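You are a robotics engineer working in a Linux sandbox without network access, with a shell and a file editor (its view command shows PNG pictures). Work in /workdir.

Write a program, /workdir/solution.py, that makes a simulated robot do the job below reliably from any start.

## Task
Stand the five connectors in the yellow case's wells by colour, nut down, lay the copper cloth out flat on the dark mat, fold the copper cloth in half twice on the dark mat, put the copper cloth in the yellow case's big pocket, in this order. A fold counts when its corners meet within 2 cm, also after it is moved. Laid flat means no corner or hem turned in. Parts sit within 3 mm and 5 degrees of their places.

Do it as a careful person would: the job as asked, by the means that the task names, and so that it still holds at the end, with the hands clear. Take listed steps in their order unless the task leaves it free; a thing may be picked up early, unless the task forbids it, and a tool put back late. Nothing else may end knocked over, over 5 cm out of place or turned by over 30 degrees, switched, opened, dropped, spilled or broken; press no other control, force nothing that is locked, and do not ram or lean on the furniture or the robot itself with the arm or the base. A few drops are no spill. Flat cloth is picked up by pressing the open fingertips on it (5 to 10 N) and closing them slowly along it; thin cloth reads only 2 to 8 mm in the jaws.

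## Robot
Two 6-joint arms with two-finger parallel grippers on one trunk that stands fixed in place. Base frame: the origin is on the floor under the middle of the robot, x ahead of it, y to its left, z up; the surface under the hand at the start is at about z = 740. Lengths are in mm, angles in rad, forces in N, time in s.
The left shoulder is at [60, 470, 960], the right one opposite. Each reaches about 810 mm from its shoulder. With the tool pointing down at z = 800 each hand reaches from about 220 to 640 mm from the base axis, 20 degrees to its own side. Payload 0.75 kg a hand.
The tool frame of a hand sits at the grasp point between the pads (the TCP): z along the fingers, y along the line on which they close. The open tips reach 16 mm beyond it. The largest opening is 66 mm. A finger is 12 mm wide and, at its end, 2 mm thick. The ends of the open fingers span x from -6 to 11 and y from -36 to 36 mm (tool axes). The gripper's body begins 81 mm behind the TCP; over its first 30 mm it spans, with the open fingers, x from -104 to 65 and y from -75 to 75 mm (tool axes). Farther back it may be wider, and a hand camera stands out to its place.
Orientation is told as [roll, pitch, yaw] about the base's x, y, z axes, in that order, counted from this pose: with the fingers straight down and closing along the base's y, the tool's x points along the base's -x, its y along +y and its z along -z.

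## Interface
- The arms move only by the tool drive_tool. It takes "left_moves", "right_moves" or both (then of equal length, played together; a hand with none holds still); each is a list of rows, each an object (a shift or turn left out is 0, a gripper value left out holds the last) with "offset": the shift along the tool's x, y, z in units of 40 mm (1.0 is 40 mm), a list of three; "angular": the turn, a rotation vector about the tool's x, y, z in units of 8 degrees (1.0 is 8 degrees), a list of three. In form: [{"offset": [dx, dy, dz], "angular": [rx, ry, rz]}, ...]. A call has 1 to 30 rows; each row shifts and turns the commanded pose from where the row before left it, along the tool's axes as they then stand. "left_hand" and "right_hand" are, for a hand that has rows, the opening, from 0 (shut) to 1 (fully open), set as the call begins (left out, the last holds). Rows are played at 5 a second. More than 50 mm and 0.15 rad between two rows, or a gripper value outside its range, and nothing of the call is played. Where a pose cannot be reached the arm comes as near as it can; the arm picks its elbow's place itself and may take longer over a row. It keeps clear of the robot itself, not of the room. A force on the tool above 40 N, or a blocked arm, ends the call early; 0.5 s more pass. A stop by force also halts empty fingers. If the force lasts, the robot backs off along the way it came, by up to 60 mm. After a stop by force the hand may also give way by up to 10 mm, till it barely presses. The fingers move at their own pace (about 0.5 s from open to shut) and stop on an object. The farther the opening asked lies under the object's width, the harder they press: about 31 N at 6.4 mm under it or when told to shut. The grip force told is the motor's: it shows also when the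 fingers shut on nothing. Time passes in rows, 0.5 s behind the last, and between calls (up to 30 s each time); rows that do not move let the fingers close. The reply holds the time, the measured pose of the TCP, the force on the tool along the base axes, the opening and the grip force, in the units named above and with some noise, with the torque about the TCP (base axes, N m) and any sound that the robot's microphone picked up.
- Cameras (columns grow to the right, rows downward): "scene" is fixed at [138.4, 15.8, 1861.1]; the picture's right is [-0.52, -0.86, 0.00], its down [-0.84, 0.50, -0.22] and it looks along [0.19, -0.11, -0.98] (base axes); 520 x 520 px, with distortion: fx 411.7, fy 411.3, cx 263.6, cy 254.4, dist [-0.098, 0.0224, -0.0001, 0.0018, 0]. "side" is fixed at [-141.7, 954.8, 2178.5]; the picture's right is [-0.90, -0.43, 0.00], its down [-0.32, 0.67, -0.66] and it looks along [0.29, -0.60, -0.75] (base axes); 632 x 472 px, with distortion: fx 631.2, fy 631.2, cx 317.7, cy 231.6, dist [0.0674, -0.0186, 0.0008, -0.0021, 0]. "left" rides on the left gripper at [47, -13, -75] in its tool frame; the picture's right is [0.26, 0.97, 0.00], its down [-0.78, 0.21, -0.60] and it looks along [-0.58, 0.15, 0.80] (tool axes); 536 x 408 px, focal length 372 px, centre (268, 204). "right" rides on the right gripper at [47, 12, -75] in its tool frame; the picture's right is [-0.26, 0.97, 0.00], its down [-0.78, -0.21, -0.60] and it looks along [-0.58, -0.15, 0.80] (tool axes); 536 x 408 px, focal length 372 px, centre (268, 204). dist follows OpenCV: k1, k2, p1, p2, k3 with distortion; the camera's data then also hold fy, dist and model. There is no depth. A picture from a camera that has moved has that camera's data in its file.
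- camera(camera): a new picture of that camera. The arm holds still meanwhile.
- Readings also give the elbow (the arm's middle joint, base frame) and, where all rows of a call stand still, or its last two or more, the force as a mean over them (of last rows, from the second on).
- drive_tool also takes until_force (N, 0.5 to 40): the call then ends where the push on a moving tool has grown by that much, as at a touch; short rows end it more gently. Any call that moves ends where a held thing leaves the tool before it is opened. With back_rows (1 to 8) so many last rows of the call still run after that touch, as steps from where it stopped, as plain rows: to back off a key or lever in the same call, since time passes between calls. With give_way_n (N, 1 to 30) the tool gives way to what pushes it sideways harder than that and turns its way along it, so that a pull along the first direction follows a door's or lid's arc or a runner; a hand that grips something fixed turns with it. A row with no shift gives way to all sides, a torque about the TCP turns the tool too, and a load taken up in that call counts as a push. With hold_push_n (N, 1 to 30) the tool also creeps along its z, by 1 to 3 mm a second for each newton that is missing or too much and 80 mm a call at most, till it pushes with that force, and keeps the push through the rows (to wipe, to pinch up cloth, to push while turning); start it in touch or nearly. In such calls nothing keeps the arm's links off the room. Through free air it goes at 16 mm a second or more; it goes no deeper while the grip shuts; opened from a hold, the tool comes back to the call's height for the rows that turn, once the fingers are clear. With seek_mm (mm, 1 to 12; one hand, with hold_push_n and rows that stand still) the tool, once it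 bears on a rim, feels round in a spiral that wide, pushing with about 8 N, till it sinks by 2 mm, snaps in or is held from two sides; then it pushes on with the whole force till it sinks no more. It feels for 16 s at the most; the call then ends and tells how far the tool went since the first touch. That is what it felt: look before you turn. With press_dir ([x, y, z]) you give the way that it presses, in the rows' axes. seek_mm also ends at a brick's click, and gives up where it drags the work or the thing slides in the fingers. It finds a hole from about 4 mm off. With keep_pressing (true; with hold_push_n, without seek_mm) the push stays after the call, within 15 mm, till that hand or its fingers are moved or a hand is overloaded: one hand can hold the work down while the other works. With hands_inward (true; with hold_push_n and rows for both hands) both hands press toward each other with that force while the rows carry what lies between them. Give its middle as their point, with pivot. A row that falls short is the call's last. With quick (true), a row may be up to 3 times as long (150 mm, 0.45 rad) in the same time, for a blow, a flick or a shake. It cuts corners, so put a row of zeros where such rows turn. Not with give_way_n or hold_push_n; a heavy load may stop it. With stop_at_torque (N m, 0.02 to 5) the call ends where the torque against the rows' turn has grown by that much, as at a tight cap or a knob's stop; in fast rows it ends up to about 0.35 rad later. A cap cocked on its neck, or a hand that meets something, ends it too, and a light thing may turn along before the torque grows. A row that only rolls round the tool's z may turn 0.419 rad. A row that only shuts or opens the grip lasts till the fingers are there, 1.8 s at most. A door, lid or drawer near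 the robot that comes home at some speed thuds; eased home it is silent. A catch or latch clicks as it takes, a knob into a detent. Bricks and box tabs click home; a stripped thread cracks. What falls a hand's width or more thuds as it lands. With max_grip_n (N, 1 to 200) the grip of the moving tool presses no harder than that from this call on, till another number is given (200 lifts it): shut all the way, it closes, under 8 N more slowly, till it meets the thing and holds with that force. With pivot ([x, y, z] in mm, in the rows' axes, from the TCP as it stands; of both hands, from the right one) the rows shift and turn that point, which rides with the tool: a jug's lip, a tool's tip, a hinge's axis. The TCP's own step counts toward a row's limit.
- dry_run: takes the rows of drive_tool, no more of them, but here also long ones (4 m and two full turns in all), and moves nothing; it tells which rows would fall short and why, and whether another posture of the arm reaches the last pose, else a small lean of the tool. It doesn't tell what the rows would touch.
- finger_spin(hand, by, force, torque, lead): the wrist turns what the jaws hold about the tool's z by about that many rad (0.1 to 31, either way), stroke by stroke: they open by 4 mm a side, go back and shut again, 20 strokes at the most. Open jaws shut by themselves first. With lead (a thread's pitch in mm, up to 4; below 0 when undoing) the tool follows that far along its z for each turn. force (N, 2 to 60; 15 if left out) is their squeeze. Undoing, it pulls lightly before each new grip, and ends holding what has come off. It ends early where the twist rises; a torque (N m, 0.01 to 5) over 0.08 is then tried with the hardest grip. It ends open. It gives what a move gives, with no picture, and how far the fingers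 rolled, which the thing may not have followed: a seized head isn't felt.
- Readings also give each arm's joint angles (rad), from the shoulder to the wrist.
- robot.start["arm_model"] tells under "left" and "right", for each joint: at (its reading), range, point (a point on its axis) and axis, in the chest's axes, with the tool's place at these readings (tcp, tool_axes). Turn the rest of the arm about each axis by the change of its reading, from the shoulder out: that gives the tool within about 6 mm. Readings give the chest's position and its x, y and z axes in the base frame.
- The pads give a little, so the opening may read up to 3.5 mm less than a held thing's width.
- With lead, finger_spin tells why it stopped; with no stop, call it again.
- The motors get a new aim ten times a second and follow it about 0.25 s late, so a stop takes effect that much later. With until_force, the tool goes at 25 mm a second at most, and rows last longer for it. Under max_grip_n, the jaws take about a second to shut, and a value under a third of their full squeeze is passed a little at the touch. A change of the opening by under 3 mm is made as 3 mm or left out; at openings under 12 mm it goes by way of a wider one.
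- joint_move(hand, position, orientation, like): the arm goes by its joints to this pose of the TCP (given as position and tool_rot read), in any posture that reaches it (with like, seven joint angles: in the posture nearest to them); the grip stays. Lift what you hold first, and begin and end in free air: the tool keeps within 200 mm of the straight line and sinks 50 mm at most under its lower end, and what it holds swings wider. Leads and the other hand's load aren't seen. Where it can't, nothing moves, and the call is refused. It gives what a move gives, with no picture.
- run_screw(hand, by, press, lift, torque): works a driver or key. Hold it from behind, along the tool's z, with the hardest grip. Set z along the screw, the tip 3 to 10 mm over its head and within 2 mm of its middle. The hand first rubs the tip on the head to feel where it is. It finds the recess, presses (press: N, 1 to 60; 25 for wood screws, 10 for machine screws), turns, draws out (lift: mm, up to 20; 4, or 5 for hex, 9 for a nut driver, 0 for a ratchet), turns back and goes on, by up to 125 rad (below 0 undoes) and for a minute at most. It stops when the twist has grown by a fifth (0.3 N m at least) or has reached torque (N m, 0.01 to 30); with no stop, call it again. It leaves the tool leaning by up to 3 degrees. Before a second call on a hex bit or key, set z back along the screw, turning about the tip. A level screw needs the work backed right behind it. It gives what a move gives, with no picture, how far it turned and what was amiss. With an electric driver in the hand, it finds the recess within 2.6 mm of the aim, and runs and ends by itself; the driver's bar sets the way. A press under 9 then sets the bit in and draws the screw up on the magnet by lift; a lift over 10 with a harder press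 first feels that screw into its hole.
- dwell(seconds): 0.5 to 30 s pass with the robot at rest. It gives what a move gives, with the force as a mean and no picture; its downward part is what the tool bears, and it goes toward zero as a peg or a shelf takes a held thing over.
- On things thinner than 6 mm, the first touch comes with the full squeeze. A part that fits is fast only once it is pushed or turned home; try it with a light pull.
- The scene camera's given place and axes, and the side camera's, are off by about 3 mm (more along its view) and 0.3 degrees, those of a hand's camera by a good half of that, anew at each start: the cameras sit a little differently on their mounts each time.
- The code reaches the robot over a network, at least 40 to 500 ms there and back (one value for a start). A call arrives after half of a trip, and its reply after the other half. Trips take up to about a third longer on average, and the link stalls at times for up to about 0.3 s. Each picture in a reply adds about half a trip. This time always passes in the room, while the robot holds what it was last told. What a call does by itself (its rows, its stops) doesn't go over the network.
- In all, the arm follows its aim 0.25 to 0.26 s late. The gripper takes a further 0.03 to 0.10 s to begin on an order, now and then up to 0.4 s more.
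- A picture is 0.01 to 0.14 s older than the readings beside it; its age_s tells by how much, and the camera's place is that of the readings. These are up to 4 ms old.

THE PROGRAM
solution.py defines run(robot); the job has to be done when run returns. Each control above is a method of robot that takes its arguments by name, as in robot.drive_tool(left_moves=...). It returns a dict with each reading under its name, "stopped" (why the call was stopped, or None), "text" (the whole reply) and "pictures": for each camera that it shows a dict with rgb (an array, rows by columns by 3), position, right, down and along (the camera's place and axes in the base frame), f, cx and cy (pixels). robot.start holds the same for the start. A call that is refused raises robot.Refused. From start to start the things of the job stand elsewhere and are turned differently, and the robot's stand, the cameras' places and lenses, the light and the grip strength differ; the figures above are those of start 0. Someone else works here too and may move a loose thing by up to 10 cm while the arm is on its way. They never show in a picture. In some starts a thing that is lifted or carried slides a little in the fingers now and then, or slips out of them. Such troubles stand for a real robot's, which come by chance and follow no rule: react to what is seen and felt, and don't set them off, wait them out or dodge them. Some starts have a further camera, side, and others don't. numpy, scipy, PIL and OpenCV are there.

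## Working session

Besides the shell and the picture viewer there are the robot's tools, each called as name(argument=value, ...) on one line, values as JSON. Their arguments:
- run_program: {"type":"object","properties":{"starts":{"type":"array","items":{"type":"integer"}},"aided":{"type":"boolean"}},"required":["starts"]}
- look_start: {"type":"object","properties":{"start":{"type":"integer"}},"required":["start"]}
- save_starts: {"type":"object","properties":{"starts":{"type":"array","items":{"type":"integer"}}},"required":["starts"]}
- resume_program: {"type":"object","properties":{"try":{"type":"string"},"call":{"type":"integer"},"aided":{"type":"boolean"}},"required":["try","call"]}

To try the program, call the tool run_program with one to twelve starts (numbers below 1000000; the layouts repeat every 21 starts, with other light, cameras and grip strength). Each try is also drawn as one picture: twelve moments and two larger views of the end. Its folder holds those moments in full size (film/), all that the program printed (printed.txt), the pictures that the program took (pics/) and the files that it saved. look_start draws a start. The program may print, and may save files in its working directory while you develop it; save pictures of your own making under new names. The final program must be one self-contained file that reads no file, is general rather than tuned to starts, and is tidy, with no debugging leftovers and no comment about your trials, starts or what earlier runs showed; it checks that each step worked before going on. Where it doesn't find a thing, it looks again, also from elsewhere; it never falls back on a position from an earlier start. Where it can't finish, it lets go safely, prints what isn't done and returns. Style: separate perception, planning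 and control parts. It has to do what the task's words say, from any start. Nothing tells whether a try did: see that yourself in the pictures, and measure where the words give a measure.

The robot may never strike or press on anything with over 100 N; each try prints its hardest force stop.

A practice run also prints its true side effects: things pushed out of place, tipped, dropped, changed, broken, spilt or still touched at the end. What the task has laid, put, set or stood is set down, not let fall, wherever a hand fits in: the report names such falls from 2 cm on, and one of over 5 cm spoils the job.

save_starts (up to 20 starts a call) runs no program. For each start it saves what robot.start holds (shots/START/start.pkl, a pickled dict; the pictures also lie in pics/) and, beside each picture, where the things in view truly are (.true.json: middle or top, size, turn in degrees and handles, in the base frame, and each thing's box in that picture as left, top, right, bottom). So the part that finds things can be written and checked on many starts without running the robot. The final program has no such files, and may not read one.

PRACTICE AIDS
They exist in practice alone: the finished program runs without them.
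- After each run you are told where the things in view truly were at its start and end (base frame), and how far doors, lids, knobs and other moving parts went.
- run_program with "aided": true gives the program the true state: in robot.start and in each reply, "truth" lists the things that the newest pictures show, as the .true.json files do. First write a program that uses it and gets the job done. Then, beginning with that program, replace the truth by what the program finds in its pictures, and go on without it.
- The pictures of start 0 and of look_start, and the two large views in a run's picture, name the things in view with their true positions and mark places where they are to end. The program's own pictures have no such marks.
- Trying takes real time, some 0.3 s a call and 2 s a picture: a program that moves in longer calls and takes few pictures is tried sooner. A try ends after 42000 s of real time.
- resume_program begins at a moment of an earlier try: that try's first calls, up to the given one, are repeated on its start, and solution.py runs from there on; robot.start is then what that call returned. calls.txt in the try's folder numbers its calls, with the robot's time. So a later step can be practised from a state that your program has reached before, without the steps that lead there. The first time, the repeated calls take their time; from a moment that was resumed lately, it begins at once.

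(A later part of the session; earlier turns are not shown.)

```bash
cd /workdir/dev; cat harness.py build.py lib.py c5.py e31.py e30.py t22.py t31.py t32.py t33.py res.sh
```

```text
# ---- development harness
import pickle, base64, zlib, traceback
np.set_printoptions(suppress=True, precision=2, linewidth=200)
import builtins, io
OUT = []
def print(*a):
    f = io.StringIO(); builtins.print(*a, file=f); OUT.append(f.getvalue())
VIEWS = []; NCALL = [0]; CHECK = {}
_call, _look = Rig.call, Rig.look
def call(self, control, **a):
    r = _call(self, control, **a); NCALL[0] += 1
    if r.get("stopped"): print("  [%d] stopped:" % NCALL[0], r["stopped"])
    odd = [l for l in r.get("text", "").split("\n") if l != "taken" and not any(l.startswith(k) for k in ("clock", "left_", "right_", "chest", "left joints allow", "right joints allow"))]
    if odd: print("  [%d] text:" % NCALL[0], odd)
    snapshot(); return r
def look(self, camera):
    v = _look(self, camera)
    VIEWS.append(dict(call=NCALL[0], camera=camera, frame=v.frame, tool=v.tool, joints=v.joints, tone=v.tone, gap=getattr(v, 'gap', None), truth=self.readings.get("truth"),
                      poses={h: self.pose(h) for h in HANDS}, gaps={h: self.gap(h) for h in HANDS}))
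    return v
Rig.call, Rig.look = call, look
JOB = [None]; FROM = [None]
def snapshot():
    j = JOB[0]
    if j is None: return
    r = j.rig
    CHECK[NCALL[0]] = pickle.dumps(dict(job={k: v for k, v in j.__dict__.items() if isinstance(v, (np.ndarray, int, float, str, bool, tuple, type(None)))},
        rig={k: v for k, v in r.__dict__.items() if k not in ("robot", "arms", "aims")}, errors={h: r.arms[h].errors for h in HANDS}))
def cloth_truth(j):
    for t in j.rig.readings.get("truth") or []:
        if t["name"] == "copper cloth": return t
def tell(j, tag=""):
    t = cloth_truth(j)
    print("[%d] %s" % (NCALL[0], tag), "t=%.0f" % j.rig.readings["clock"], "gaps", j.rig.gap("left"), j.rig.gap("right"),
          t and (np.array(t["own_corners"]).astype(int).tolist(), t["lies_open"], t["top_z"]))
class _Start:
    def __init__(s, r): s.start = r
def run(robot):
    if STATES:
        sts = [(k, pickle.loads(zlib.decompress(base64.b64decode(v)))) for k, v in STATES.items()]
        key, st = min(sts, key=lambda s: abs(s[1]["rig"]["readings"]["clock"] - robot.start["clock"]) + 50 * np.abs(np.subtract(s[1]["rig"]["readings"]["left_joint angles"], robot.start["left_joint angles"])).sum())
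        STATE_CALL = key[1]; FROM[0] = key; print("resumed", key, st["rig"]["readings"]["clock"], robot.start["clock"])
        job = Job(_Start(st["rig"]["readings"])); job.rig.robot = robot
        job.__dict__.update(st["job"]); job.rig.__dict__.update(st["rig"]); NCALL[0] = STATE_CALL
        for h in HANDS: job.rig.arms[h].errors = st["errors"][h]
    else:
        job = Job(robot)
    JOB[0] = job
    try:
        experiment(job)
    except Exception:
        builtins.print('EXCEPTION')
        print("".join(l for l in traceback.format_exc().splitlines(True) if "^^" not in l and "~~" not in l)[-600:])
    finally:
        pickle.dump(dict(views=VIEWS, check=CHECK), open("log.pkl", "wb"))
        open("log.txt", "w").write("".join(OUT))
import sys,glob,pickle,base64,zlib
# build.py a.py,b.py [run call]...
src=''.join(open(f).read() for f in sorted(glob.glob('/workdir/src/*.py')))
if len(sys.argv)>1:
    st={}
    for run,c in zip(sys.argv[2::2],sys.argv[3::2]):
        st[run,int(c)]=base64.b64encode(zlib.compress(pickle.load(open(f'/workdir/runs/{run}/log.pkl','rb'))['check'][int(c)])).decode()
    src+=open('/workdir/dev/harness.py').read()+f'\nSTATES={st!r}\n'+''.join(open(f).read() for f in sys.argv[1].split(','))
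compile(src,'solution.py','exec')
open('/workdir/solution.py','w').write(src)
import glob,json,pickle,time,sys,os
exec(''.join(open(f).read() for f in sorted(glob.glob('/workdir/src/*.py'))))
from u import truth
np.set_printoptions(suppress=True,precision=2,linewidth=200)
def views(run,only=None):
    run='/workdir/runs/'+run; V=pickle.load(open(run+'/log.pkl','rb'))['views']
    fs=[f for f in sorted(glob.glob(run+'/pics/*.png'),key=lambda f:int(os.path.basename(f).split('_')[0])) if not os.path.basename(f).startswith('000')][-len(V):]
    out=[]
    for f,d in zip(fs,V):
        assert d['camera'] in f,(f,d['camera'])
        if only and not only(d): continue
        p=json.load(open(f[:-4]+'.json')); p['rgb']=cv2.imread(f)[:,:,::-1]; v=View(p,d['tone']); v.frame=d['frame']; v.tool=d['tool']; v.joints=d['joints']; v.gap=d['gap']; v.info=d; v.file=f; v.call=d['call']; v.camera=d['camera']; out.append(v)
    return out
def state(run,call):
    return pickle.loads(pickle.load(open('/workdir/runs/'+run+'/log.pkl','rb'))['check'][call])
def sheet(ims,cols,name='a'):
    ims=[i if i.ndim==3 else np.dstack([i]*3) for i in ims]; ims=[np.clip(i,0,255).astype(np.uint8) for i in ims]
    H=max(i.shape[0] for i in ims)+2;W=max(i.shape[1] for i in ims)+2
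    ims=[np.pad(i,((0,H-i.shape[0]),(0,W-i.shape[1]),(0,0))) for i in ims]
    while len(ims)%cols: ims.append(np.zeros((H,W,3),np.uint8))
    cv2.imwrite(f'/workdir/pics/{name}.png',np.vstack([np.hstack(ims[i:i+cols]) for i in range(0,len(ims),cols)])[:,:,::-1])
def txt(im,s,xy=(3,13)):
    im=np.ascontiguousarray(np.clip(im,0,255).astype(np.uint8)); cv2.putText(im,str(s),xy,0,.45,(255,255,0),1); return im
def ortho(v,plan,z=742):
    return v.sample(v.rgb,v.project(at_height(plan.xy,z)))
def up(im): return np.ascontiguousarray(np.swapaxes(im,0,1)[::-1,::-1])
PAL=np.array([(70,80,100),(150,110,60),(230,200,0),(255,0,0),(255,130,0),(0,60,255),(0,200,0),(255,160,170),(255,255,255),(0,0,0),(90,0,90)],np.uint8)
def crop(im,px,r,s=1):
    o=cv2.getRectSubPix(np.clip(im,0,255).astype(np.uint8),(2*r,2*r),tuple(float(a) for a in px)); return cv2.resize(o,None,fx=s,fy=s,interpolation=cv2.INTER_NEAREST)
def overlay(v,o,r=75,s=3,centre=None):
    px=v.project(o.points); c=np.rint(px.mean(0) if centre is None else centre); im=crop(v.rgb*1.4,c-.5,r,s); ok=o.agreeing(v)
    for p,k in zip(px,ok): cv2.circle(im,tuple(np.rint((p-c+r+.5)*s-.5).astype(int)),1,(0,255,255) if k else (255,0,255),-1)
    return im

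def I(a): return str(np.rint(a).astype(int).tolist()).replace(' ','')
def _fmt(a):
    if isinstance(a,Tip): return 'Tip(%s,%d,f%.0f)'%(I(a.xy),heading(a.outward)/DEG,a.flaw)
    if isinstance(a,dict): return '{'+' '.join(k[0]+':'+_fmt(v) for k,v in a.items())+'}'
    if isinstance(a,(Shape,list)): return ''
    if isinstance(a,np.ndarray): return I(a)
    return '%.2f'%a if isinstance(a,float) else str(a)
SUM=[]; TRACE=[False]
def _wrap(cls,name,after=None,short=None,before=None):
    f=getattr(cls,name)
    def g(self,*a,**k):
        if short: print('[%d] %s'%(NCALL[0],name.upper()),*[_fmt(x) for x in a]); SUM.append(short)
        if before: before(self,*a,**k)
        try: r=f(self,*a,**k)
        except Setback as e:
            if short: print('   SETBACK',e); SUM.append('!')
            raise
        if after: after(self,r,*a,**k)
        return r
    setattr(cls,name,g)
def corners_now(job):
    t=cloth_truth(job)
    return np.array(t['own_corners'],float) if t else None
def _shape(self,shape):
    t=cloth_truth(self.job); F=shape.frame(); ends=shape.ends()
    c=np.array(t['own_corners']) if t else np.zeros((4,3))
    print('[%d] SHAPE %.3f/%s'%(NCALL[0],shape.share,t and t['lies_open']),'len %.0f h %.0f'%(norm(ends[0].xy-ends[1].xy),shape.apex(ends)[1]),'true',I(c))
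    if shape.share>.68 or isinstance(self,Folding): print('      frame',I(F),I(side_lengths(F)),[_fmt(d) for d in shape.dents(6)])
    SUM.append('%d'%(100*t['lies_open']) if t else '?')
    if isinstance(self,Folding) and t:
        D=norm(c[:,None]-c[None]); Dxy=norm(c[:,None,:2]-c[None,:,:2])
        if t['lies_open']>.4: m=lambda D:np.sort(D,1)[:,1].max()
        else: m=lambda D:D.max()
        print('      MEET xy %.0f xyz %.0f'%(m(Dxy),m(D))); SUM.append('(%.0f/%.0f)'%(m(Dxy),m(D)))
def trace(self,tag,hands=HANDS):
    "true corners in each hand's hold axes: outward, left, height over the mat (from the fingertips in xy)"
    c=None
    for h in hands:
        self.rig.look(h); c2=corners_now(self.job); c=c if c2 is None else c2; VIEWS[-1].update(tag=tag,stage=[s for s in SUM if s[0] in 'DSLBFW'][-1],held={k:dict(v.__dict__) for k,v in self.held.items()},targets={k:(v.xy,v.outward) for k,v in getattr(self,'targets',{}).items()})
    if c is None: print('   [%d] %s no truth'%(NCALL[0],tag)); return
    out=[]
    for h in hands:
        tp=self.tips(h); d=norm(c-tp); k=np.argsort(d); T=self.rig.tool(h)
        out.append('%s g%.1f at%s %s'%(h[0],self.rig.gap(h),I(tp-(0,0,742)),' '.join('%d%s'%(j,I(c[j]-tp)) for j in sorted(k) if d[j]<75)))
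    print('   [%d] %s'%(NCALL[0],tag),' | '.join(out))
def _touch(self,r,poses,gap,push):
    print('   touch %d'%gap,*['%s miss%s at%s yaw %.0f lean %.0f'%(h[0],I((self.rig.pose(h)-p)[:3]),I(self.tips(h)[:2]),p[3]/DEG,norm(p[4:])/DEG) for h,p in poses.items()])
    if TRACE[0]: trace(self,'down',list(poses))
def _shut(self,r,hands,push):
    if TRACE[0]: trace(self,'shut',hands)
    else: print('   gaps',[self.rig.gap(h) for h in hands])
def _take(self,r,*a,**k): print('   took',_fmt(r))
def _prerelease(self,poses,*a,**k):
    print('   targets',_fmt(getattr(self,'targets',{})))
    if TRACE[0]: trace(self,'over',list(poses))
_wrap(Handling,'shape',_shape); _wrap(Handling,'touch_down',_touch); _wrap(Handling,'shut',_shut); _wrap(Handling,'take',_take); _wrap(Handling,'release',before=_prerelease)
for n,s in (('drag_out','D'),('stretch_diagonal','S'),('lay_by_edge','L'),('brush','B')): _wrap(Spreading,n,short=s)
for n,s in (('fold_once','F1'),('fold_again','F2'),('stow','W')): _wrap(Folding,n,short=s)
def _finder(name):
    f=globals()[name]
    def g(view,tip,z,slack):
        r=f(view,tip,z,slack); print('     %s %d %s'%(name,slack,I(tip.xy)),r and I(r.xy-tip.xy)); return r
    globals()[name]=g
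_finder('corner_near'); _finder('tip_near')

def release(self, poses, gap=22):
    self.rig.descend(poses, [14, 6, 0])
    if TRACE[0]: trace(self,'low',list(poses))
    self.rig.still(poses, 2, gaps=dict.fromkeys(poses, gap))
    if TRACE[0]: trace(self,'open',list(poses))
    self.move([self.lift_off(poses, 25), self.lift_off(poses, 55)], pace=12)
    if TRACE[0]: self.rig.still(poses,1,gaps=dict.fromkeys(poses,66)); trace(self,'away',list(poses))
Handling.release=release; _wrap(Handling,'release',before=_prerelease)
def experiment(job):
    try:
        rng=np.random.default_rng(int(1e3*np.abs(job.rig.readings['left_wrist_force']).sum()+1e4*np.abs(job.rig.readings['right_wrist_force']).sum()))
        if not STATES: job.survey()
        print('mat',job.mat,'case',job.case)
        S=Spreading(job); S.MOST_STEPS=5; S.MOST_DENT=16; F=Folding(job)
        try: shape=S.run()
        except Setback as e:
            shape=S.shape()
            if shape.share<.9: raise
        k=int(rng.integers(2)); h=int(rng.choice([5,11])); SUM.append('p%dh%d'%(k,h)); print(SUM[-1])
        if k: ONE_LAYER.insert(0,(28,7,5,1.5*DEG))
        F.HEIGHTS=(h,h+4); TRACE[0]=True
        F.fold_once(shape); shape=F.shape(); F.fold_again(shape); shape=F.shape(); F.stow(shape); F.shape()
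    finally: builtins.print(*SUM)
def experiment(job):
    try:
        TRACE[0]=True; F=Folding(job); shape=F.shape()
        F.fold_once(shape); shape=F.shape(); F.fold_again(shape); shape=F.shape(); F.stow(shape); job.rig.look('right'); F.shape()
    finally: builtins.print(*SUM)
from lib import *
# dry plan of the cloth steps with a fake rig; hand to hand room, room over the connectors
st=state('046_start5',60)
rd=st['rig']['readings']
SPH=np.array([(0,0,-5,10),(0,0,-50,26),(-3,55,-98,32),(-3,-55,-98,32),(-3,0,-98,36),(-92,0,-112,33),(-55,0,-135,18),(52,0,-85,20),(0,0,-150,35),(0,0,-200,38)],float)
def room(a,b):
    A,B=moved(frame_of(a),SPH[:,:3]),moved(frame_of(b),SPH[:,:3]); D=norm(A[:,None]-B[None])-SPH[:,3][:,None]-SPH[:,3][None]
    return D.min(),np.unravel_index(D.argmin(),D.shape)
def posts_room(p,case):
    A=moved(frame_of(p),SPH[:,:3]); best=999
    for n,c in CONNECTORS.items():
        w=placed(case,WELLS[n]); best=min(best,(np.hypot(np.maximum(norm(A[:,:2]-w)-c.radius,0),np.maximum(A[:,2]-750-c.length,0))-SPH[:,3]).min())
    return min(best,(A[2:,2]-SPH[2:,3]-742).min())
class FakeRig:
    def __init__(s):
        s.arms={h:Arm(rd['arm_model'][h],np.array(rd['chest position'])) for h in HANDS}; s.P=dict(PARK); s.log=[]; s.q={}
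    def pose(s,h): return s.P[h]
    def tool(s,h): return frame_of(s.P[h])
    def gap(s,h): return 2.
    def look(s,c): return None
    def glide(s,paths,**k):
        n=len(next(iter(paths.values())))
        for i in range(n):
            a=dict(s.P); worst=(999,); bad=0; jump=0; pr=999
            for t in np.linspace(0,1,9)[1:]:
                for h in paths:
                    s.P[h]=a[h]+t*(paths[h][i]-a[h]); q=s.arms[h].joints_for(s.P[h],0.0); bad+=q is None; pr=min(pr,posts_room(s.P[h],s.case))
                    if q is not None:
                        if h in s.q: jump=max(jump,np.abs(q-s.q[h]).max())
                        s.q[h]=q
                r=room(s.P['left'],s.P['right']); worst=min(worst,(round(r[0]),tuple(map(int,r[1]))))
            s.log.append((worst,bad,round(jump/DEG),round(pr),{h[0]:((moved(frame_of(s.P[h]),TIP*UP)-(0,0,744)).round().astype(int).tolist(),(s.P[h][3:]/DEG).round().astype(int).tolist()) for h in paths}))
    def descend(s,goals,heights,offset=raised,**k): s.glide({h:[offset(g,z) for z in heights] for h,g in goals.items()})
    def settle(s,goals,**k): s.glide({h:[g] for h,g in goals.items()})
    def still(s,*a,**k): pass
    def drive(s,rows,**k):
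        for h in rows: s.P[h]=s.P[h]+np.r_[frame_of(s.P[h])[:3,1]*np.sign(rows[h][0][4])*17,0,0,0]
import lib; lib.tip_near=lambda v,tip,z,s:tip; lib.tip_in_space=lambda a,b,tip,z,s:tip
def poly(P): P=np.array(P,float); return Shape(np.vstack([np.linspace(a,b,200,endpoint=False) for a,b in zip(P,np.roll(P,-1,0))]))
def rect(c,w,h,a): return poly(placed(np.r_[c,a*DEG],SQUARE*(w/2,h/2)))
for mat,a in (((430,-30),0),((480,-80),3),((480,20),-3)):
    j=Job.__new__(Job); j.rig=FakeRig(); j.mat=np.r_[mat,0.]; j.case=j.rig.case=j.mat+(5,-345,0); j.touch=np.array([2.,2.]); c=cloth_place(j.mat)
    F=Folding(j); S=Spreading(j); sq=rect(c,322,322,a); cs=sq.corners()
    def opening():
        y=mat[1]/2+50; sh=iter([poly([(345,-15),(420,80),(345,400),(270,80)]),poly([(545,y-228),(545,y+228),(319,y)])])
        def shape(): j.park(*(h for h in HANDS if h not in S.held)); return next(sh)
        S.shape=shape; S.open_out(rect((450,280),160,160,10))
    for name,f in (('F1',lambda:F.fold_once(sq)),('F2',lambda:F.fold_again(rect(c-(80,0),163,324,a))),('W',lambda:F.stow(rect((c[0]-80,max(35,mat[1]+40)-80),163,163,a))),
                   ('L',lambda:S.lay_again(sq)),('O',opening)):
        j.rig.P=dict(PARK); j.rig.log=[]; j.rig.q={}; F.held={}; S.held={}
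        try: f()
        except Setback as e: print('SETBACK',e)
        L=j.rig.log
        if L: print(mat,a,name,'room',min(l[0] for l in L),'bad',sum(l[1] for l in L),'jump',max(l[2] for l in L),'posts',min(l[3] for l in L))
        if name+str(mat[1]) in sys.argv[1:]:
            for l in L: print('    ',str(l).replace(' ',''))
from lib import *
# t31.py run_prefix : per fold and hand, where tips are at each trace, in hold axes (outward, lateral, z)
def I(a): return str(np.rint(a).astype(int).tolist()).replace(' ','')
stage=sys.argv[2]
for run in sorted(glob.glob('/workdir/runs/%s_*'%sys.argv[1]),key=lambda r:int(r.split('start')[1])):
    V=pickle.load(open(run+'/log.pkl','rb'))['views']; log=open(run+'/log.txt').read()
    var=[l for l in log.split('\n') if l.startswith('p') and 'h' in l][:1]
    T=[v for v in V if v.get('stage')==stage]
    for h in HANDS:
        out=[]; ks=None
        for v in T:
            if v['camera']!=h: continue
            t=[t for w in T if abs(w['call']-v['call'])<=1 and w['tag']==v['tag'] for t in w['truth'] or [] if 'cloth' in t['name']]
            if not t: continue
            c=np.array(t[0]['own_corners'],float); p=v['poses'][h]; tips=moved(frame_of(p),TIP*UP)
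            if v['tag'] in('down','shut'):
                if v['tag']=='down':
                    o=left_of(way(p[3])); o=o*np.sign(o@(tips[:2]-c[:,:2].mean(0))); org=tips[:2]-o*v['gaps'][h]/2
                    ks=[k for k in np.argsort(norm(c-tips)) if norm(c[k]-tips)<60]; 
                    out.append('| g%d z%d'%(v['gaps'][h],tips[2]-742))
                    sgn=1 if h=='left' else -1
                ax=np.array([o,sgn*left_of(o)])
                if v['tag']=='shut': out.append('shut%s g%.1f'%(I(ax@(tips[:2]-org)),v['gaps'][h])); org=tips[:2]
                out+=[I(np.r_[ax@(c[k,:2]-org),c[k,2]-(742 if v['tag']=='down' else tips[2])]) for k in ks]
            elif v['tag'] in('low','away') and ks:
                if v['tag']=='low':
                    o=v['targets'][h][1]; org=tips[:2]; ax=np.array([o,-sgn*left_of(o)]); others=[k for k in range(4) if k not in ks and norm(c[k]-tips)<70]
                    out.append('low z%d'%(tips[2]-742))
                else: out.append('away')
                out+=[I(np.r_[ax@(c[k,:2]-org),c[k,2]-742]) for k in ks]
                if v['tag']=='away': out+=['tgt'+I(ax@(v['targets'][h][0]-org))]+['lo'+I(np.r_[ax@(c[k,:2]-org),c[k,2]-742]) for k in others]
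        if out: print(run.split('start')[1],*var,h[0],*out)
from lib import *
# t32.py prefix stage n : first n hand views of a stage per start, as ortho crops round the true corners
import re
ims=[]; n=int(sys.argv[3]); R=45
for run in sorted(glob.glob('/workdir/runs/%s_*'%sys.argv[1]),key=lambda r:int(r.split('start')[1])):
    m=re.search(r'\[(\d+)\] '+sys.argv[2],open(run+'/log.txt').read())
    if not m: continue
    c0=int(m.group(1)); vs=views(os.path.basename(run),lambda d:c0<=d['call']<=c0+14)
    sc=vs[0]; c=np.array([t for t in sc.info['truth'] if 'cloth' in t['name']][0]['own_corners'],float)
    mid=c[:,:2].mean(0); pl=Plan(mid-200,mid+200,400/200); im=np.clip(ortho(sc,pl)*1.5,0,255).astype(np.uint8)
    for k in c: cv2.circle(im,tuple(np.rint(pl.to_cells(k)).astype(int)),2,(0,255,0),1)
    ims.append(txt(up(im),run.split('start')[1]))
    for v in vs[1:n+1]:
        tp=moved(v.tool,(TIP+40)*UP); k=c[norm(c-tp).argmin()]
        im=crop(v.rgb*1.5,v.project(k),100); cv2.circle(im,(100,100),2,(0,255,0),1); ims.append(txt(im,'%s z%d'%(v.camera[0],k[2]-742)))
sheet(ims,2*(n+1))
from lib import *
# t33.py prefix STAGE starts.. : pictures from a stage on
import re
ims=[]; n=int(sys.argv[3])
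for s in sys.argv[4:]:
    run='%s_start%s'%(sys.argv[1],s); m=re.search(r'\[(\d+)\] '+sys.argv[2],open('/workdir/runs/'+run+'/log.txt').read())
    vs=views(run,lambda d:d['call']>=int(m.group(1)))[:n]; row=[]
    for v in vs:
        if v.camera=='scene':
            t=[t for t in v.info['truth'] if 'cloth' in t['name']][0]; c=np.array(t['own_corners'],float); sh=Shape.seen_in(v)
            r=max(125,np.ptp(sh.points,axis=0).max()/2+20); pl=Plan(sh.middle-r,sh.middle+r,r/110); im=np.clip(ortho(v,pl)*1.5,0,255).astype(np.uint8)
            for k in c: cv2.circle(im,tuple(np.rint(pl.to_cells(k)).astype(int)),2,(0,255,0),1)
            im=up(im)
        else: im=cv2.resize(np.clip(v.rgb*1.4,0,255).astype(np.uint8)[:340,70:470],(260,221),interpolation=cv2.INTER_AREA)
        row.append(txt(im,'%s %s%d %s'%(s,v.camera[0],v.call,v.info.get('tag',''))))
    ims+=row+[np.zeros((9,9,3))]*(n-len(row))
sheet(ims,n)
#!/bin/bash
date; cd /workdir/runs; R=$(ls | tail -1); echo $R; cat $R/log.txt | grep -v "text: \['stopped" | sed 's/, /,/g'; cd ../dev; python3 t25.py $R ${1:-5} ${2:-0} ${3:-9999} $4
```

```bash
cd /workdir; cat src/30_connectors.py src/70_seating.py; cat dev/t25.py dev/e7.py dev/t11.py dev/t12.py
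```

```text
# ======================================================================================
# Perception: the connectors
# ======================================================================================

ANY = none_of()
NUT = [(0, 10), (18, 10)]


class Connector:
    """A connector's shape, in a frame with its origin under the nut and z along it.

    body and cap are stacks of circles (height, radius): the coloured part and the metal end.
    """

    # How far a fit may turn and shift it, in its own axes. Lying, its x points up.
    STANDING = np.array([1e-4, 1e-4, 1e-4, 10, 10, 1e-2])
    SEATED = np.array([0.01, 0.01, 1e-4, 0.7, 0.7, 10])
    HELD = np.array([0.008, 0.015, 1e-4, 1.0, 1.0, 3])
    LYING = np.array([0.3, 0.06, 1e-4, 1.0, 10, 10])

    def __init__(self, name, body, cap, grip_height, side_height):
        self.name, self.label = name, COLOUR[name]
        self.body, self.cap = np.array(body, float), cap
        self.grip_height, self.side_height = grip_height, side_height
        self.length = max(height for height, _ in body + cap)
        self.radius = self.body[:, 1].max()

    @staticmethod
    def upright(where):
        return where[2, 2] > 0.9

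    def middle(self, where):
        return moved(where, self.side_height * UP)

    @staticmethod
    def silhouette(view, where, circles, count):
        """Points round a stack as the camera sees it, their ways outward and along, and its hull."""
        ring = way(np.arange(40) * np.pi / 20).T
        points = np.vstack([at_height(ring * radius, height) for height, radius in circles])
        pixels = view.project(moved(where, points)).astype(np.float32)
        hull = cv2.convexHull(pixels, returnPoints=False)[:, 0]
        closed = np.r_[hull, hull[0]]
        steps = np.diff(pixels[closed], axis=0)
        run = np.r_[0, np.cumsum(norm(steps))]
        stations = (np.arange(count) + 0.5) / count * run[-1]
        rim = np.stack([np.interp(stations, run, points[closed, k]) for k in range(3)], 1)
        normals = -left_of(unit(steps[np.searchsorted(run, stations) - 1]))
        to_own = view.frame[:3, :2].T @ where[:3, :3]
        return rim, normals @ to_own, left_of(normals) @ to_own, pixels[hull]

    def outline(self, view, where):
        """The edges that show in this view, in the connector's own frame."""
        if self.label == WHITE:
            stacks = [(self.body, 60, any_of(WHITE, SLATE), ANY)]
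        else:
            stacks = [(self.body, 60, any_of(self.label), none_of(self.label))]
        stacks += [(self.cap, 40, none_of(self.label), ANY)] if self.cap else []
        stacks += [] if self.upright(where) else [(NUT, 40, none_of(self.label), none_of(self.label))]
        stacks.sort(key=lambda stack: norm(moved(where, np.mean(stack[0], 0)[0] * UP) - view.eye))
        parts, nearer = [], []
        for circles, count, inside, outside in stacks:
            *edges, hull = self.silhouette(view, where, circles, count)
            pixels = view.project(moved(where, edges[0]))
            free = [all(cv2.pointPolygonTest(other, tuple(p), True) < -2 for other in nearer) for p in pixels]
            parts.append(Outline(*edges, inside, outside)[np.array(free)])
            nearer.append(hull)
        return sum(parts[1:], parts[0])

    def fit(self, view, where, spread, reaches=(5, 3)):
        """Fits the connector's frame to the picture. Gives it and the share of edges that agree."""
        pivot = frame(np.eye(3), self.side_height * UP)
        outline = self.outline(view, where)

        def place(x):
            return where @ pivot @ twist(x) @ np.linalg.inv(pivot)

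        fit = fit_outline(view, lambda x: (outline.moved(place(x)), view.frame), np.zeros(6),
                          spread, reaches)
        if not fit or not self.filled(view, place(fit[0])):
            return where, 0.0
        where = place(fit[0])
        return where, self.outline(view, where).moved(where).agreeing(view).mean()

    def filled(self, view, where):
        """Whether the inside of its body's picture shows its colour."""
        rim = self.silhouette(view, where, self.body, 24)[0]
        inner = rim.mean(0) + np.linspace(0.2, 0.85, 5)[:, None, None] * (rim - rim.mean(0))
        pixels = view.project(moved(where, inner))
        own = view.shows(pixels, any_of(self.label)).mean()
        fitting = view.shows(pixels, any_of(self.label, WHITE, SLATE, DARK)).mean()
        return own > (0.15 if self.cap else 0.35) and fitting > 0.75

    def held(self, view, expected):
        """Its frame in the tool's, from the frame in which it was last seen there."""
        before = view.tool @ expected
        slides = np.arange(-12, 6.1, 0.5)[:, None] * UP
        best, best_share = before, 0.0
        for tilt in np.arange(-15, 16, 3) * DEG:
            pivot = frame(np.eye(3), (self.grip_height - 8) * UP)
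            where = before @ pivot @ twist(np.r_[0, tilt, 0, 0, 0, 0]) @ np.linalg.inv(pivot)
            shares = self.outline(view, where).moved(where).shares(view, slides, 0.6)
            shares = shares - 0.004 * norm(slides) - 0.5 * abs(tilt)
            if shares.max() > best_share:
                best, best_share = frame(np.eye(3), slides[shares.argmax()]) @ where, shares.max()
        where, share = self.fit(view, best, self.HELD)
        return np.linalg.inv(view.tool) @ where, share

    def patches(self, view):
        """Pixels in the middle of patches of this colour and about this width."""
        closing = np.ones((7, 7) if self.label == WHITE else (3, 3))
        mask = cv2.morphologyEx((view.labels == self.label).astype(np.uint8), cv2.MORPH_CLOSE, closing)
        depth = cv2.distanceTransform(np.pad(mask, 1), cv2.DIST_L2, 5)[1:-1, 1:-1]
        rows, columns = np.nonzero((depth == ndimage.maximum_filter(depth, 15)) & (depth > 1.3))
        pixels = np.c_[columns, rows]
        places = view.on_plane(pixels, CASE_RIM_Z)
        widths = depth[rows, columns] * ((places - view.eye) @ view.frame[:3, 2]) / view.focal[0]
        least = 0.55 if self.label == WHITE else 0.12
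        fitting = (widths > least * self.radius) & (widths < 1.8 * self.radius) & BENCH.holds(places)
        kept = []
        for k in sorted(np.flatnonzero(fitting), key=lambda k: -widths[k]):
            if all(norm(places[k] - places[other]) > 15 for other in kept):
                kept.append(k)
        return pixels[kept[:6]]

    def guesses(self, view, pixel, mat, case):
        """Frames in which it could stand or lie behind that pixel, each with its search's reach."""
        height = self.body[:, 0].mean() if self.label == GREEN else self.side_height
        for level in (TABLE_Z, RING_Z):
            for above in (height, self.radius):
                xy = view.on_plane(pixel, level + above)[:2]
                floor = support_z(xy, mat, case)
                if abs(floor - level) > 10 or norm(unplaced(case, xy) - (-110, 0)) > 420:
                    continue
                if above == height:
                    yield frame(np.eye(3), at_height(xy, floor)), 21
                    continue
                for angle in np.arange(0, 360, 12) * DEG:
                    axis = at_height(way(angle), 0.0)
                    axes = np.c_[UP, np.cross(axis, UP), axis]
                    yield frame(axes, at_height(xy, floor + above) - self.side_height * axis), 6 if self.cap else 12

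    def find(self, view, mat, case):
        """Its frame, standing or lying about, and the share of its edges that show; or None."""
        found = []
        for pixel in self.patches(view):
            tried = {True: [], False: []}
            for where, reach in self.guesses(view, pixel, mat, case):
                shift, share = self.outline(view, where).moved(where).best_shift(view, reach, 1.5)
                tried[self.upright(where)].append((share, frame(np.eye(3), shift) @ where))
            for upright, guesses in tried.items():
                for share, where in sorted(guesses, key=lambda guess: -guess[0])[:3]:
                    if share > 0.35:
                        found.append(self.fit(view, where, self.STANDING if upright else self.LYING))
        best = max(found, key=lambda fit: fit[1], default=(None, 0))
        return best if best[1] > 0.55 else None

    def in_well(self, view, well):
        """Its frame if it stands on the floor of the well at that place, else None."""
        where, share = self.fit(view, frame(np.eye(3), at_height(well, WELL_FLOOR_Z)), self.SEATED, (6, 4, 3))
        print("   well", self.name, where[:3, 3] - at_height(well, WELL_FLOOR_Z), "%.2f" % share)
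        return where if share > 0.5 and abs(where[2, 3] - WELL_FLOOR_Z) < 4 else None


SLEEVE, PLUG_END = [(27.2, 10), (46, 10), (47, 9)], [(47, 8), (56.5, 8)]
CONNECTORS = {c.name: c for c in (
    Connector("white", [(30, 16), (56.6, 16)], [], 50, 44),
    Connector("blue", SLEEVE, PLUG_END, 48, 37),
    Connector("orange", SLEEVE, PLUG_END, 48, 37),
    Connector("red", SLEEVE, PLUG_END, 48, 37),
    Connector("green", [(18.7, 8.5), (40, 8.4), (76, 6), (79, 5.2), (80, 4)], [], 48, 35))}


class Seating:
    """Stands the connectors in their wells with the right hand."""

    HAND = "right"
    CLEAR_Z = 842.0
    # Places to look from: offset in the case's frame, yaw (degrees).
    LOOKOUTS = [((-215, 50), 0), ((-200, -130), 0), ((-110, -190), -20), ((-170, -30), -60),
                ((-170, -30), 60), ((-230, 110), 50), ((-210, -220), -40), ((-20, -170), 20),
                ((-90, 20), 0), ((-150, 170), 20)]

    def __init__(self, job):
        self.job, self.rig, self.arm = job, job.rig, job.rig.arms[self.HAND]
        self.standing = {}
        self.seated = set()

    def well(self, connector):
        return placed(self.job.case, WELLS[connector.name])

    def posts(self, but):
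        """What stands in the fingers' way, as rows of [x, y, top, radius]."""
        wall = placed(self.job.case, CASE_OUTLINE.points[CASE_OUTLINE.rim])
        posts = [[*point, 0.0] for point in wall]
        for name, other in CONNECTORS.items():
            if other is not but and name in self.seated:
                posts.append([*self.well(other), WELL_FLOOR_Z + other.length, other.radius])
            elif other is not but and name in self.standing:
                posts.append([*self.standing[name][0], TABLE_Z + other.length, other.radius])
        return np.array(posts)

    def go_over(self, goal, **options):
        """Goes to a pose above everything on the table, rising first."""
        now = self.rig.pose(self.HAND)
        if self.rig.glide({self.HAND: [raised(now, max(0, min(goal[2], 900) - now[2])), goal]}, rest=1, **options):
            raise Setback("the hand was stopped on its way")

    def seat_seen(self, view, connector):
        """Whether the picture shows the connector standing on the floor of its well."""
        aim = frame(np.eye(3), at_height(self.well(connector), WELL_FLOOR_Z))
        where, share = connector.fit(view, aim, connector.SEATED, (6, 4, 3))
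        print("   seat", connector.name, where[:3, 3] - aim[:3, 3], where[:2, 2] / DEG, share, connector.filled(view, where))
        return share > 0.5 and norm(where[:3, 3] - aim[:3, 3]) < 6 and connector.filled(view, where) > 0.8

    def look_round(self):
        """Looks from one place after another till all loose connectors are found."""
        self.standing = {}
        for offset, yaw in self.LOOKOUTS:
            goal = self.arm.reaching(placed(self.job.case, offset), 980, yaw * DEG)
            if goal is None:
                continue
            self.go_over(goal, pace=45, gaps={self.HAND: FULL_GAP})
            view = self.rig.look(self.HAND)
            for name in set(CONNECTORS) - self.seated:
                found = CONNECTORS[name].find_standing(view, self.job.case)
                if found and found[1] > self.standing.get(name, (None, 0))[1]:
                    self.standing[name] = found
            if len(self.standing) + len(self.seated) == len(CONNECTORS):
                break
        print("standing", self.standing)

    def spot(self, connector):
        """Looks again at a standing connector and gives its place."""
        found = connector.find_standing(self.rig.look(self.HAND), self.job.case)
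        if not found:
            raise Setback(f"the {connector.name} connector is not where it was")
        self.standing[connector.name] = found
        return found[0]

    def pick_up(self, connector):
        """Grips the standing connector. Gives its frame in the tool's."""
        rig, hand, gap = self.rig, self.HAND, 2 * connector.radius + 18
        xy, z = self.standing[connector.name][0], TABLE_Z + connector.grip_height
        for _ in range(4):
            grip = roomy_pose(self.arm, xy, z, gap, self.posts(connector), self.arm.bearing(xy))
            if grip is None:
                raise Setback(f"the {connector.name} connector is out of reach")
            self.go_over(raised(grip, self.CLEAR_Z + TIP + 10 - z), pace=40, gaps={hand: FULL_GAP})
            xy = self.spot(connector)
            if norm(xy - grip[:2]) < 6:
                break
        over_top = connector.length + TIP + 12 - connector.grip_height
        grip[:2] = xy
        rig.glide({hand: [raised(grip, over_top + 10)]}, pace=12, gaps={hand: gap}, heed=0.5)
        rig.descend({hand: grip}, [over_top])
        xy = self.spot(connector)
        if norm(xy - grip[:2]) > 6:
            raise Setback(f"the {connector.name} connector has been moved")
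        grip[:2] = xy
        rig.descend({hand: grip}, np.linspace(over_top, 0, 5)[1:])
        print("  grip", connector.name, "yaw %.0f room %.0f" % (grip[3] / DEG, finger_room(grip, gap, self.posts(connector))), (rig.pose(hand) - grip)[:3])
        rig.still([hand], 4, gaps={hand: 0})
        tool = rig.tool(hand)
        held = frame(np.linalg.inv(tool[:3, :3]) @ turn(grip[3] * UP), moved(np.linalg.inv(tool), at_height(xy, TABLE_Z)))
        held[1, 3] = 0
        del self.standing[connector.name]
        return self.held_frame(connector, rig.look(hand), held)

    def held_frame(self, connector, view, expected):
        """Where the connector now sits in the tool's frame."""
        if self.rig.gap(self.HAND) < connector.radius:
            raise Setback(f"the {connector.name} connector is not in the fingers")
        where, share = connector.fit(view, view.tool @ expected, connector.HELD, (25, 12, 6, 3))
        held = np.linalg.inv(view.tool) @ where
        print("   held", held[:3, 3], held[:2, 2] / DEG, "was", expected[:3, 3], "share %.2f" % share, "gap", self.rig.gap(self.HAND))
        return held if share > 0.35 else expected

    def over_well(self, connector, held, yaw):
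        """The hand's pose that has the nut upright at the mouth of the well."""
        mouth = frame(turn(yaw * UP), at_height(self.well(connector), RING_Z))
        return pose_of(mouth @ np.linalg.inv(held), yaw)

    def depth(self, held):
        return RING_Z - (self.rig.tool(self.HAND) @ held)[2, 3]

    def aim_at_well(self, connector, held):
        """Looks at the well and the connector. Gives its frame in the tool's, or None if the case is gone."""
        view = self.rig.look(self.HAND)
        held = self.held_frame(connector, view, held)
        case = case_near(view, self.job.case)
        if case is None:
            return None
        print("   case", placed(case, WELLS[connector.name]) - self.well(connector), (case[2] - self.job.case[2]) / DEG)
        self.job.case = case
        return held

    def put_in(self, connector, held):
        """Carries the connector to its well and lowers it to the floor."""
        rig, hand, gap = self.rig, self.HAND, 2 * connector.radius + 12
        for attempt in range(6):
            z = WELL_FLOOR_Z + connector.grip_height
            room = roomy_pose(self.arm, self.well(connector), z, gap, self.posts(connector), rig.pose(hand)[3])
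            if room is None:
                raise Setback("the wells are out of reach")
            self.go_over(raised(self.over_well(connector, held, room[3]), self.CLEAR_Z - RING_Z), pace=25)
            for heights in ([], [34, 26, 19], [13, 8, 3]):
                rig.descend({hand: self.over_well(connector, held, room[3])}, heights)
                seen = self.aim_at_well(connector, held)
                if seen is None:
                    break
                held = seen
            if seen is None:
                self.go_over(raised(rig.pose(hand), 60))
                self.job.find_landmarks()
                continue
            mouth = self.over_well(connector, held, room[3])
            print("  mouth", (rig.pose(hand) - mouth)[:3], (rig.pose(hand) - mouth)[3:] / DEG)
            rig.descend({hand: mouth}, [-3])
            print("  in", (rig.pose(hand) - mouth)[:3], rig.force(hand))
            if self.press_home(held):
                rig.still([hand], 3, gaps={hand: gap})
                return
        raise Setback(f"the {connector.name} connector does not go into its well")

    def press_home(self, held):
        """Pushes down lightly till the nut sinks no more. Gives whether it is on the well's floor."""
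        depth, stalls = self.depth(held), 0
        for _ in range(8):
            self.rig.still([self.HAND], 5, hold_push_n=5)
            before, depth = depth, self.depth(held)
            print("   push depth %.1f" % depth, self.rig.force(self.HAND))
            stalls = stalls + 1 if depth - before < 1 else 0
            if stalls >= (1 if depth > 19 else 2):
                break
        return depth > 17

    def seat(self, connector):
        self.put_in(connector, self.pick_up(connector))
        now = self.rig.pose(self.HAND)
        self.rig.glide({self.HAND: [raised(now, 25), raised(now, self.CLEAR_Z + TIP + 10 - now[2])]}, pace=12, rest=1)
        if self.seat_seen(self.rig.look(self.HAND), connector):
            self.seated.add(connector.name)
        else:
            raise Setback(f"the {connector.name} connector does not stand in its well")

    def run(self):
        """Gives the names of the connectors that could not be seated."""
        self.look_round()
        for _ in range(12):
            waiting = [c for name, c in CONNECTORS.items() if name in self.standing]
            if not waiting:
                break
            try:
                self.seat(waiting[0])
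            except Setback as setback:
                print("SETBACK", setback)
                self.look_round()
        return sorted(set(CONNECTORS) - self.seated)
from lib import *
# t25.py run|- cols [lo hi] : all pictures of a run in one sheet
run=sys.argv[1] if sys.argv[1]!='-' else sorted(os.listdir('/workdir/runs'))[-1]
lo=int(sys.argv[3]) if len(sys.argv)>3 else 0; hi=int(sys.argv[4]) if len(sys.argv)>4 else 9999
ims=[]
for v in views(run,lambda d:lo<=d['call']<=hi):
    im=np.clip(v.rgb*1.35,0,255).astype(np.uint8).copy()
    if v.camera in HANDS: im=cv2.resize(im[:360,50:490],(330,270),interpolation=cv2.INTER_AREA)
    elif v.camera=='scene':
        pl=Plan((215,-490 if 'w' in sys.argv[5:] else -270),(655,50 if 'w' in sys.argv[5:] else 270),1.63); im=np.clip(ortho(v,pl)*1.5,0,255).astype(np.uint8)
        t=[t for t in v.info['truth'] or [] if 'cloth' in t['name']]
        for k in (t[0]['own_corners'] if t else []): cv2.circle(im,tuple(np.rint(pl.to_cells(v.on_plane(v.project(np.array(k,float)),742))).astype(int)),2,(0,255,0),1)
        im=up(im)
    else:
        c=v.project(np.array([400.,-330 if 'w' in sys.argv[5:] else -10,800])); im=cv2.resize(cv2.getRectSubPix(im,(165,135),tuple(map(float,c))),None,fx=2,fy=2,interpolation=cv2.INTER_CUBIC)
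    ims.append(txt(im,'%s %d'%(v.camera,v.call)))
sheet(ims,int(sys.argv[2]))
def experiment(job):
    job.survey()
    left=Seating(job).run(); builtins.print('left',left,'setbacks',sum('SETBACK' in l for l in OUT))
    job.park('right')
from lib import *
FULL={'white':'white finned load','blue':'blue attenuator','orange':'orange attenuator','red':'red attenuator','green':'green stub aerial'}
t0=time.time();n=0
for run,lo,hi in eval(sys.argv[1]):
    st=state(run,38); t=truth(int(run.split('start')[1])%21); case=st['job']['case']; mat=st['job']['mat']; off=case[:2]-t['yellow case']['centre'][:2]
    for v in views(run,lambda d:(d['camera']=='right' and lo<=d['call']<=hi and d['gap']>25)):
        o=[]; T={x['name']:x for x in v.info['truth']}
        for k,c in CONNECTORS.items():
            th=T.get(FULL[k]); r=c.find(v,mat,case); n+=1
            if th: p=np.r_[th['centre'][:2]+off,th['centre'][2]]
            if r: o.append('%s%s %s %.2f'%(k,'' if c.upright(r[0]) else '(L%d)'%(heading(r[0][:,2])/DEG),np.round(moved(r[0],c.length/2*UP)-p,0).astype(int) if th else 'GHOST',r[1]))
            elif th and not v.shows(v.project(p)[None],any_of(DARK,UNSEEN))[0] and abs(th['foot_top_z'][0]-750)>1: o.append('%s MISS'%k)
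        if o: print(run[4:],v.call,' | '.join(o))
print((time.time()-t0)/n)
from lib import *
import re
for run in sys.argv[1:]:
    V=views(run,lambda d:d['camera']=='right' and d['call']>39); held=None; out=[]
    for v in V:
        if v.gap>32 or v.gap<5: 
            if out: print(run[4:],k,' '.join(out)); out=[]
            held=None; prev=v; continue
        if held is None:
            st=state(run,v.call); k='white' if v.gap>25 else None
            px=v.project(moved(v.tool,np.array([[9,0,z] for z in (8,10,12,14.)]))); k=k or {RED:'red',ORANGE:'orange',BLUE:'blue',GREEN:'green'}.get(int(np.median(v.pick(v.labels,px,0))))
            if not k: continue
            C=CONNECTORS[k]; r=C.find(prev,st['job']['mat'],st['job']['case'])
            if not r: continue
            held=np.linalg.inv(v.tool)@frame(turn(v.info['poses']['right'][3]*UP),r[0][:3,3]); held[1,3]=0; out.append('%s>'%np.round(held[:3,3],1))
        held,s=C.held(v,held); out.append('(%.1f %.1f %.1f|%.0f %.0f|%.2f)'%(*held[:3,3],*held[:2,2]/DEG,s)); out=out[:6]
```

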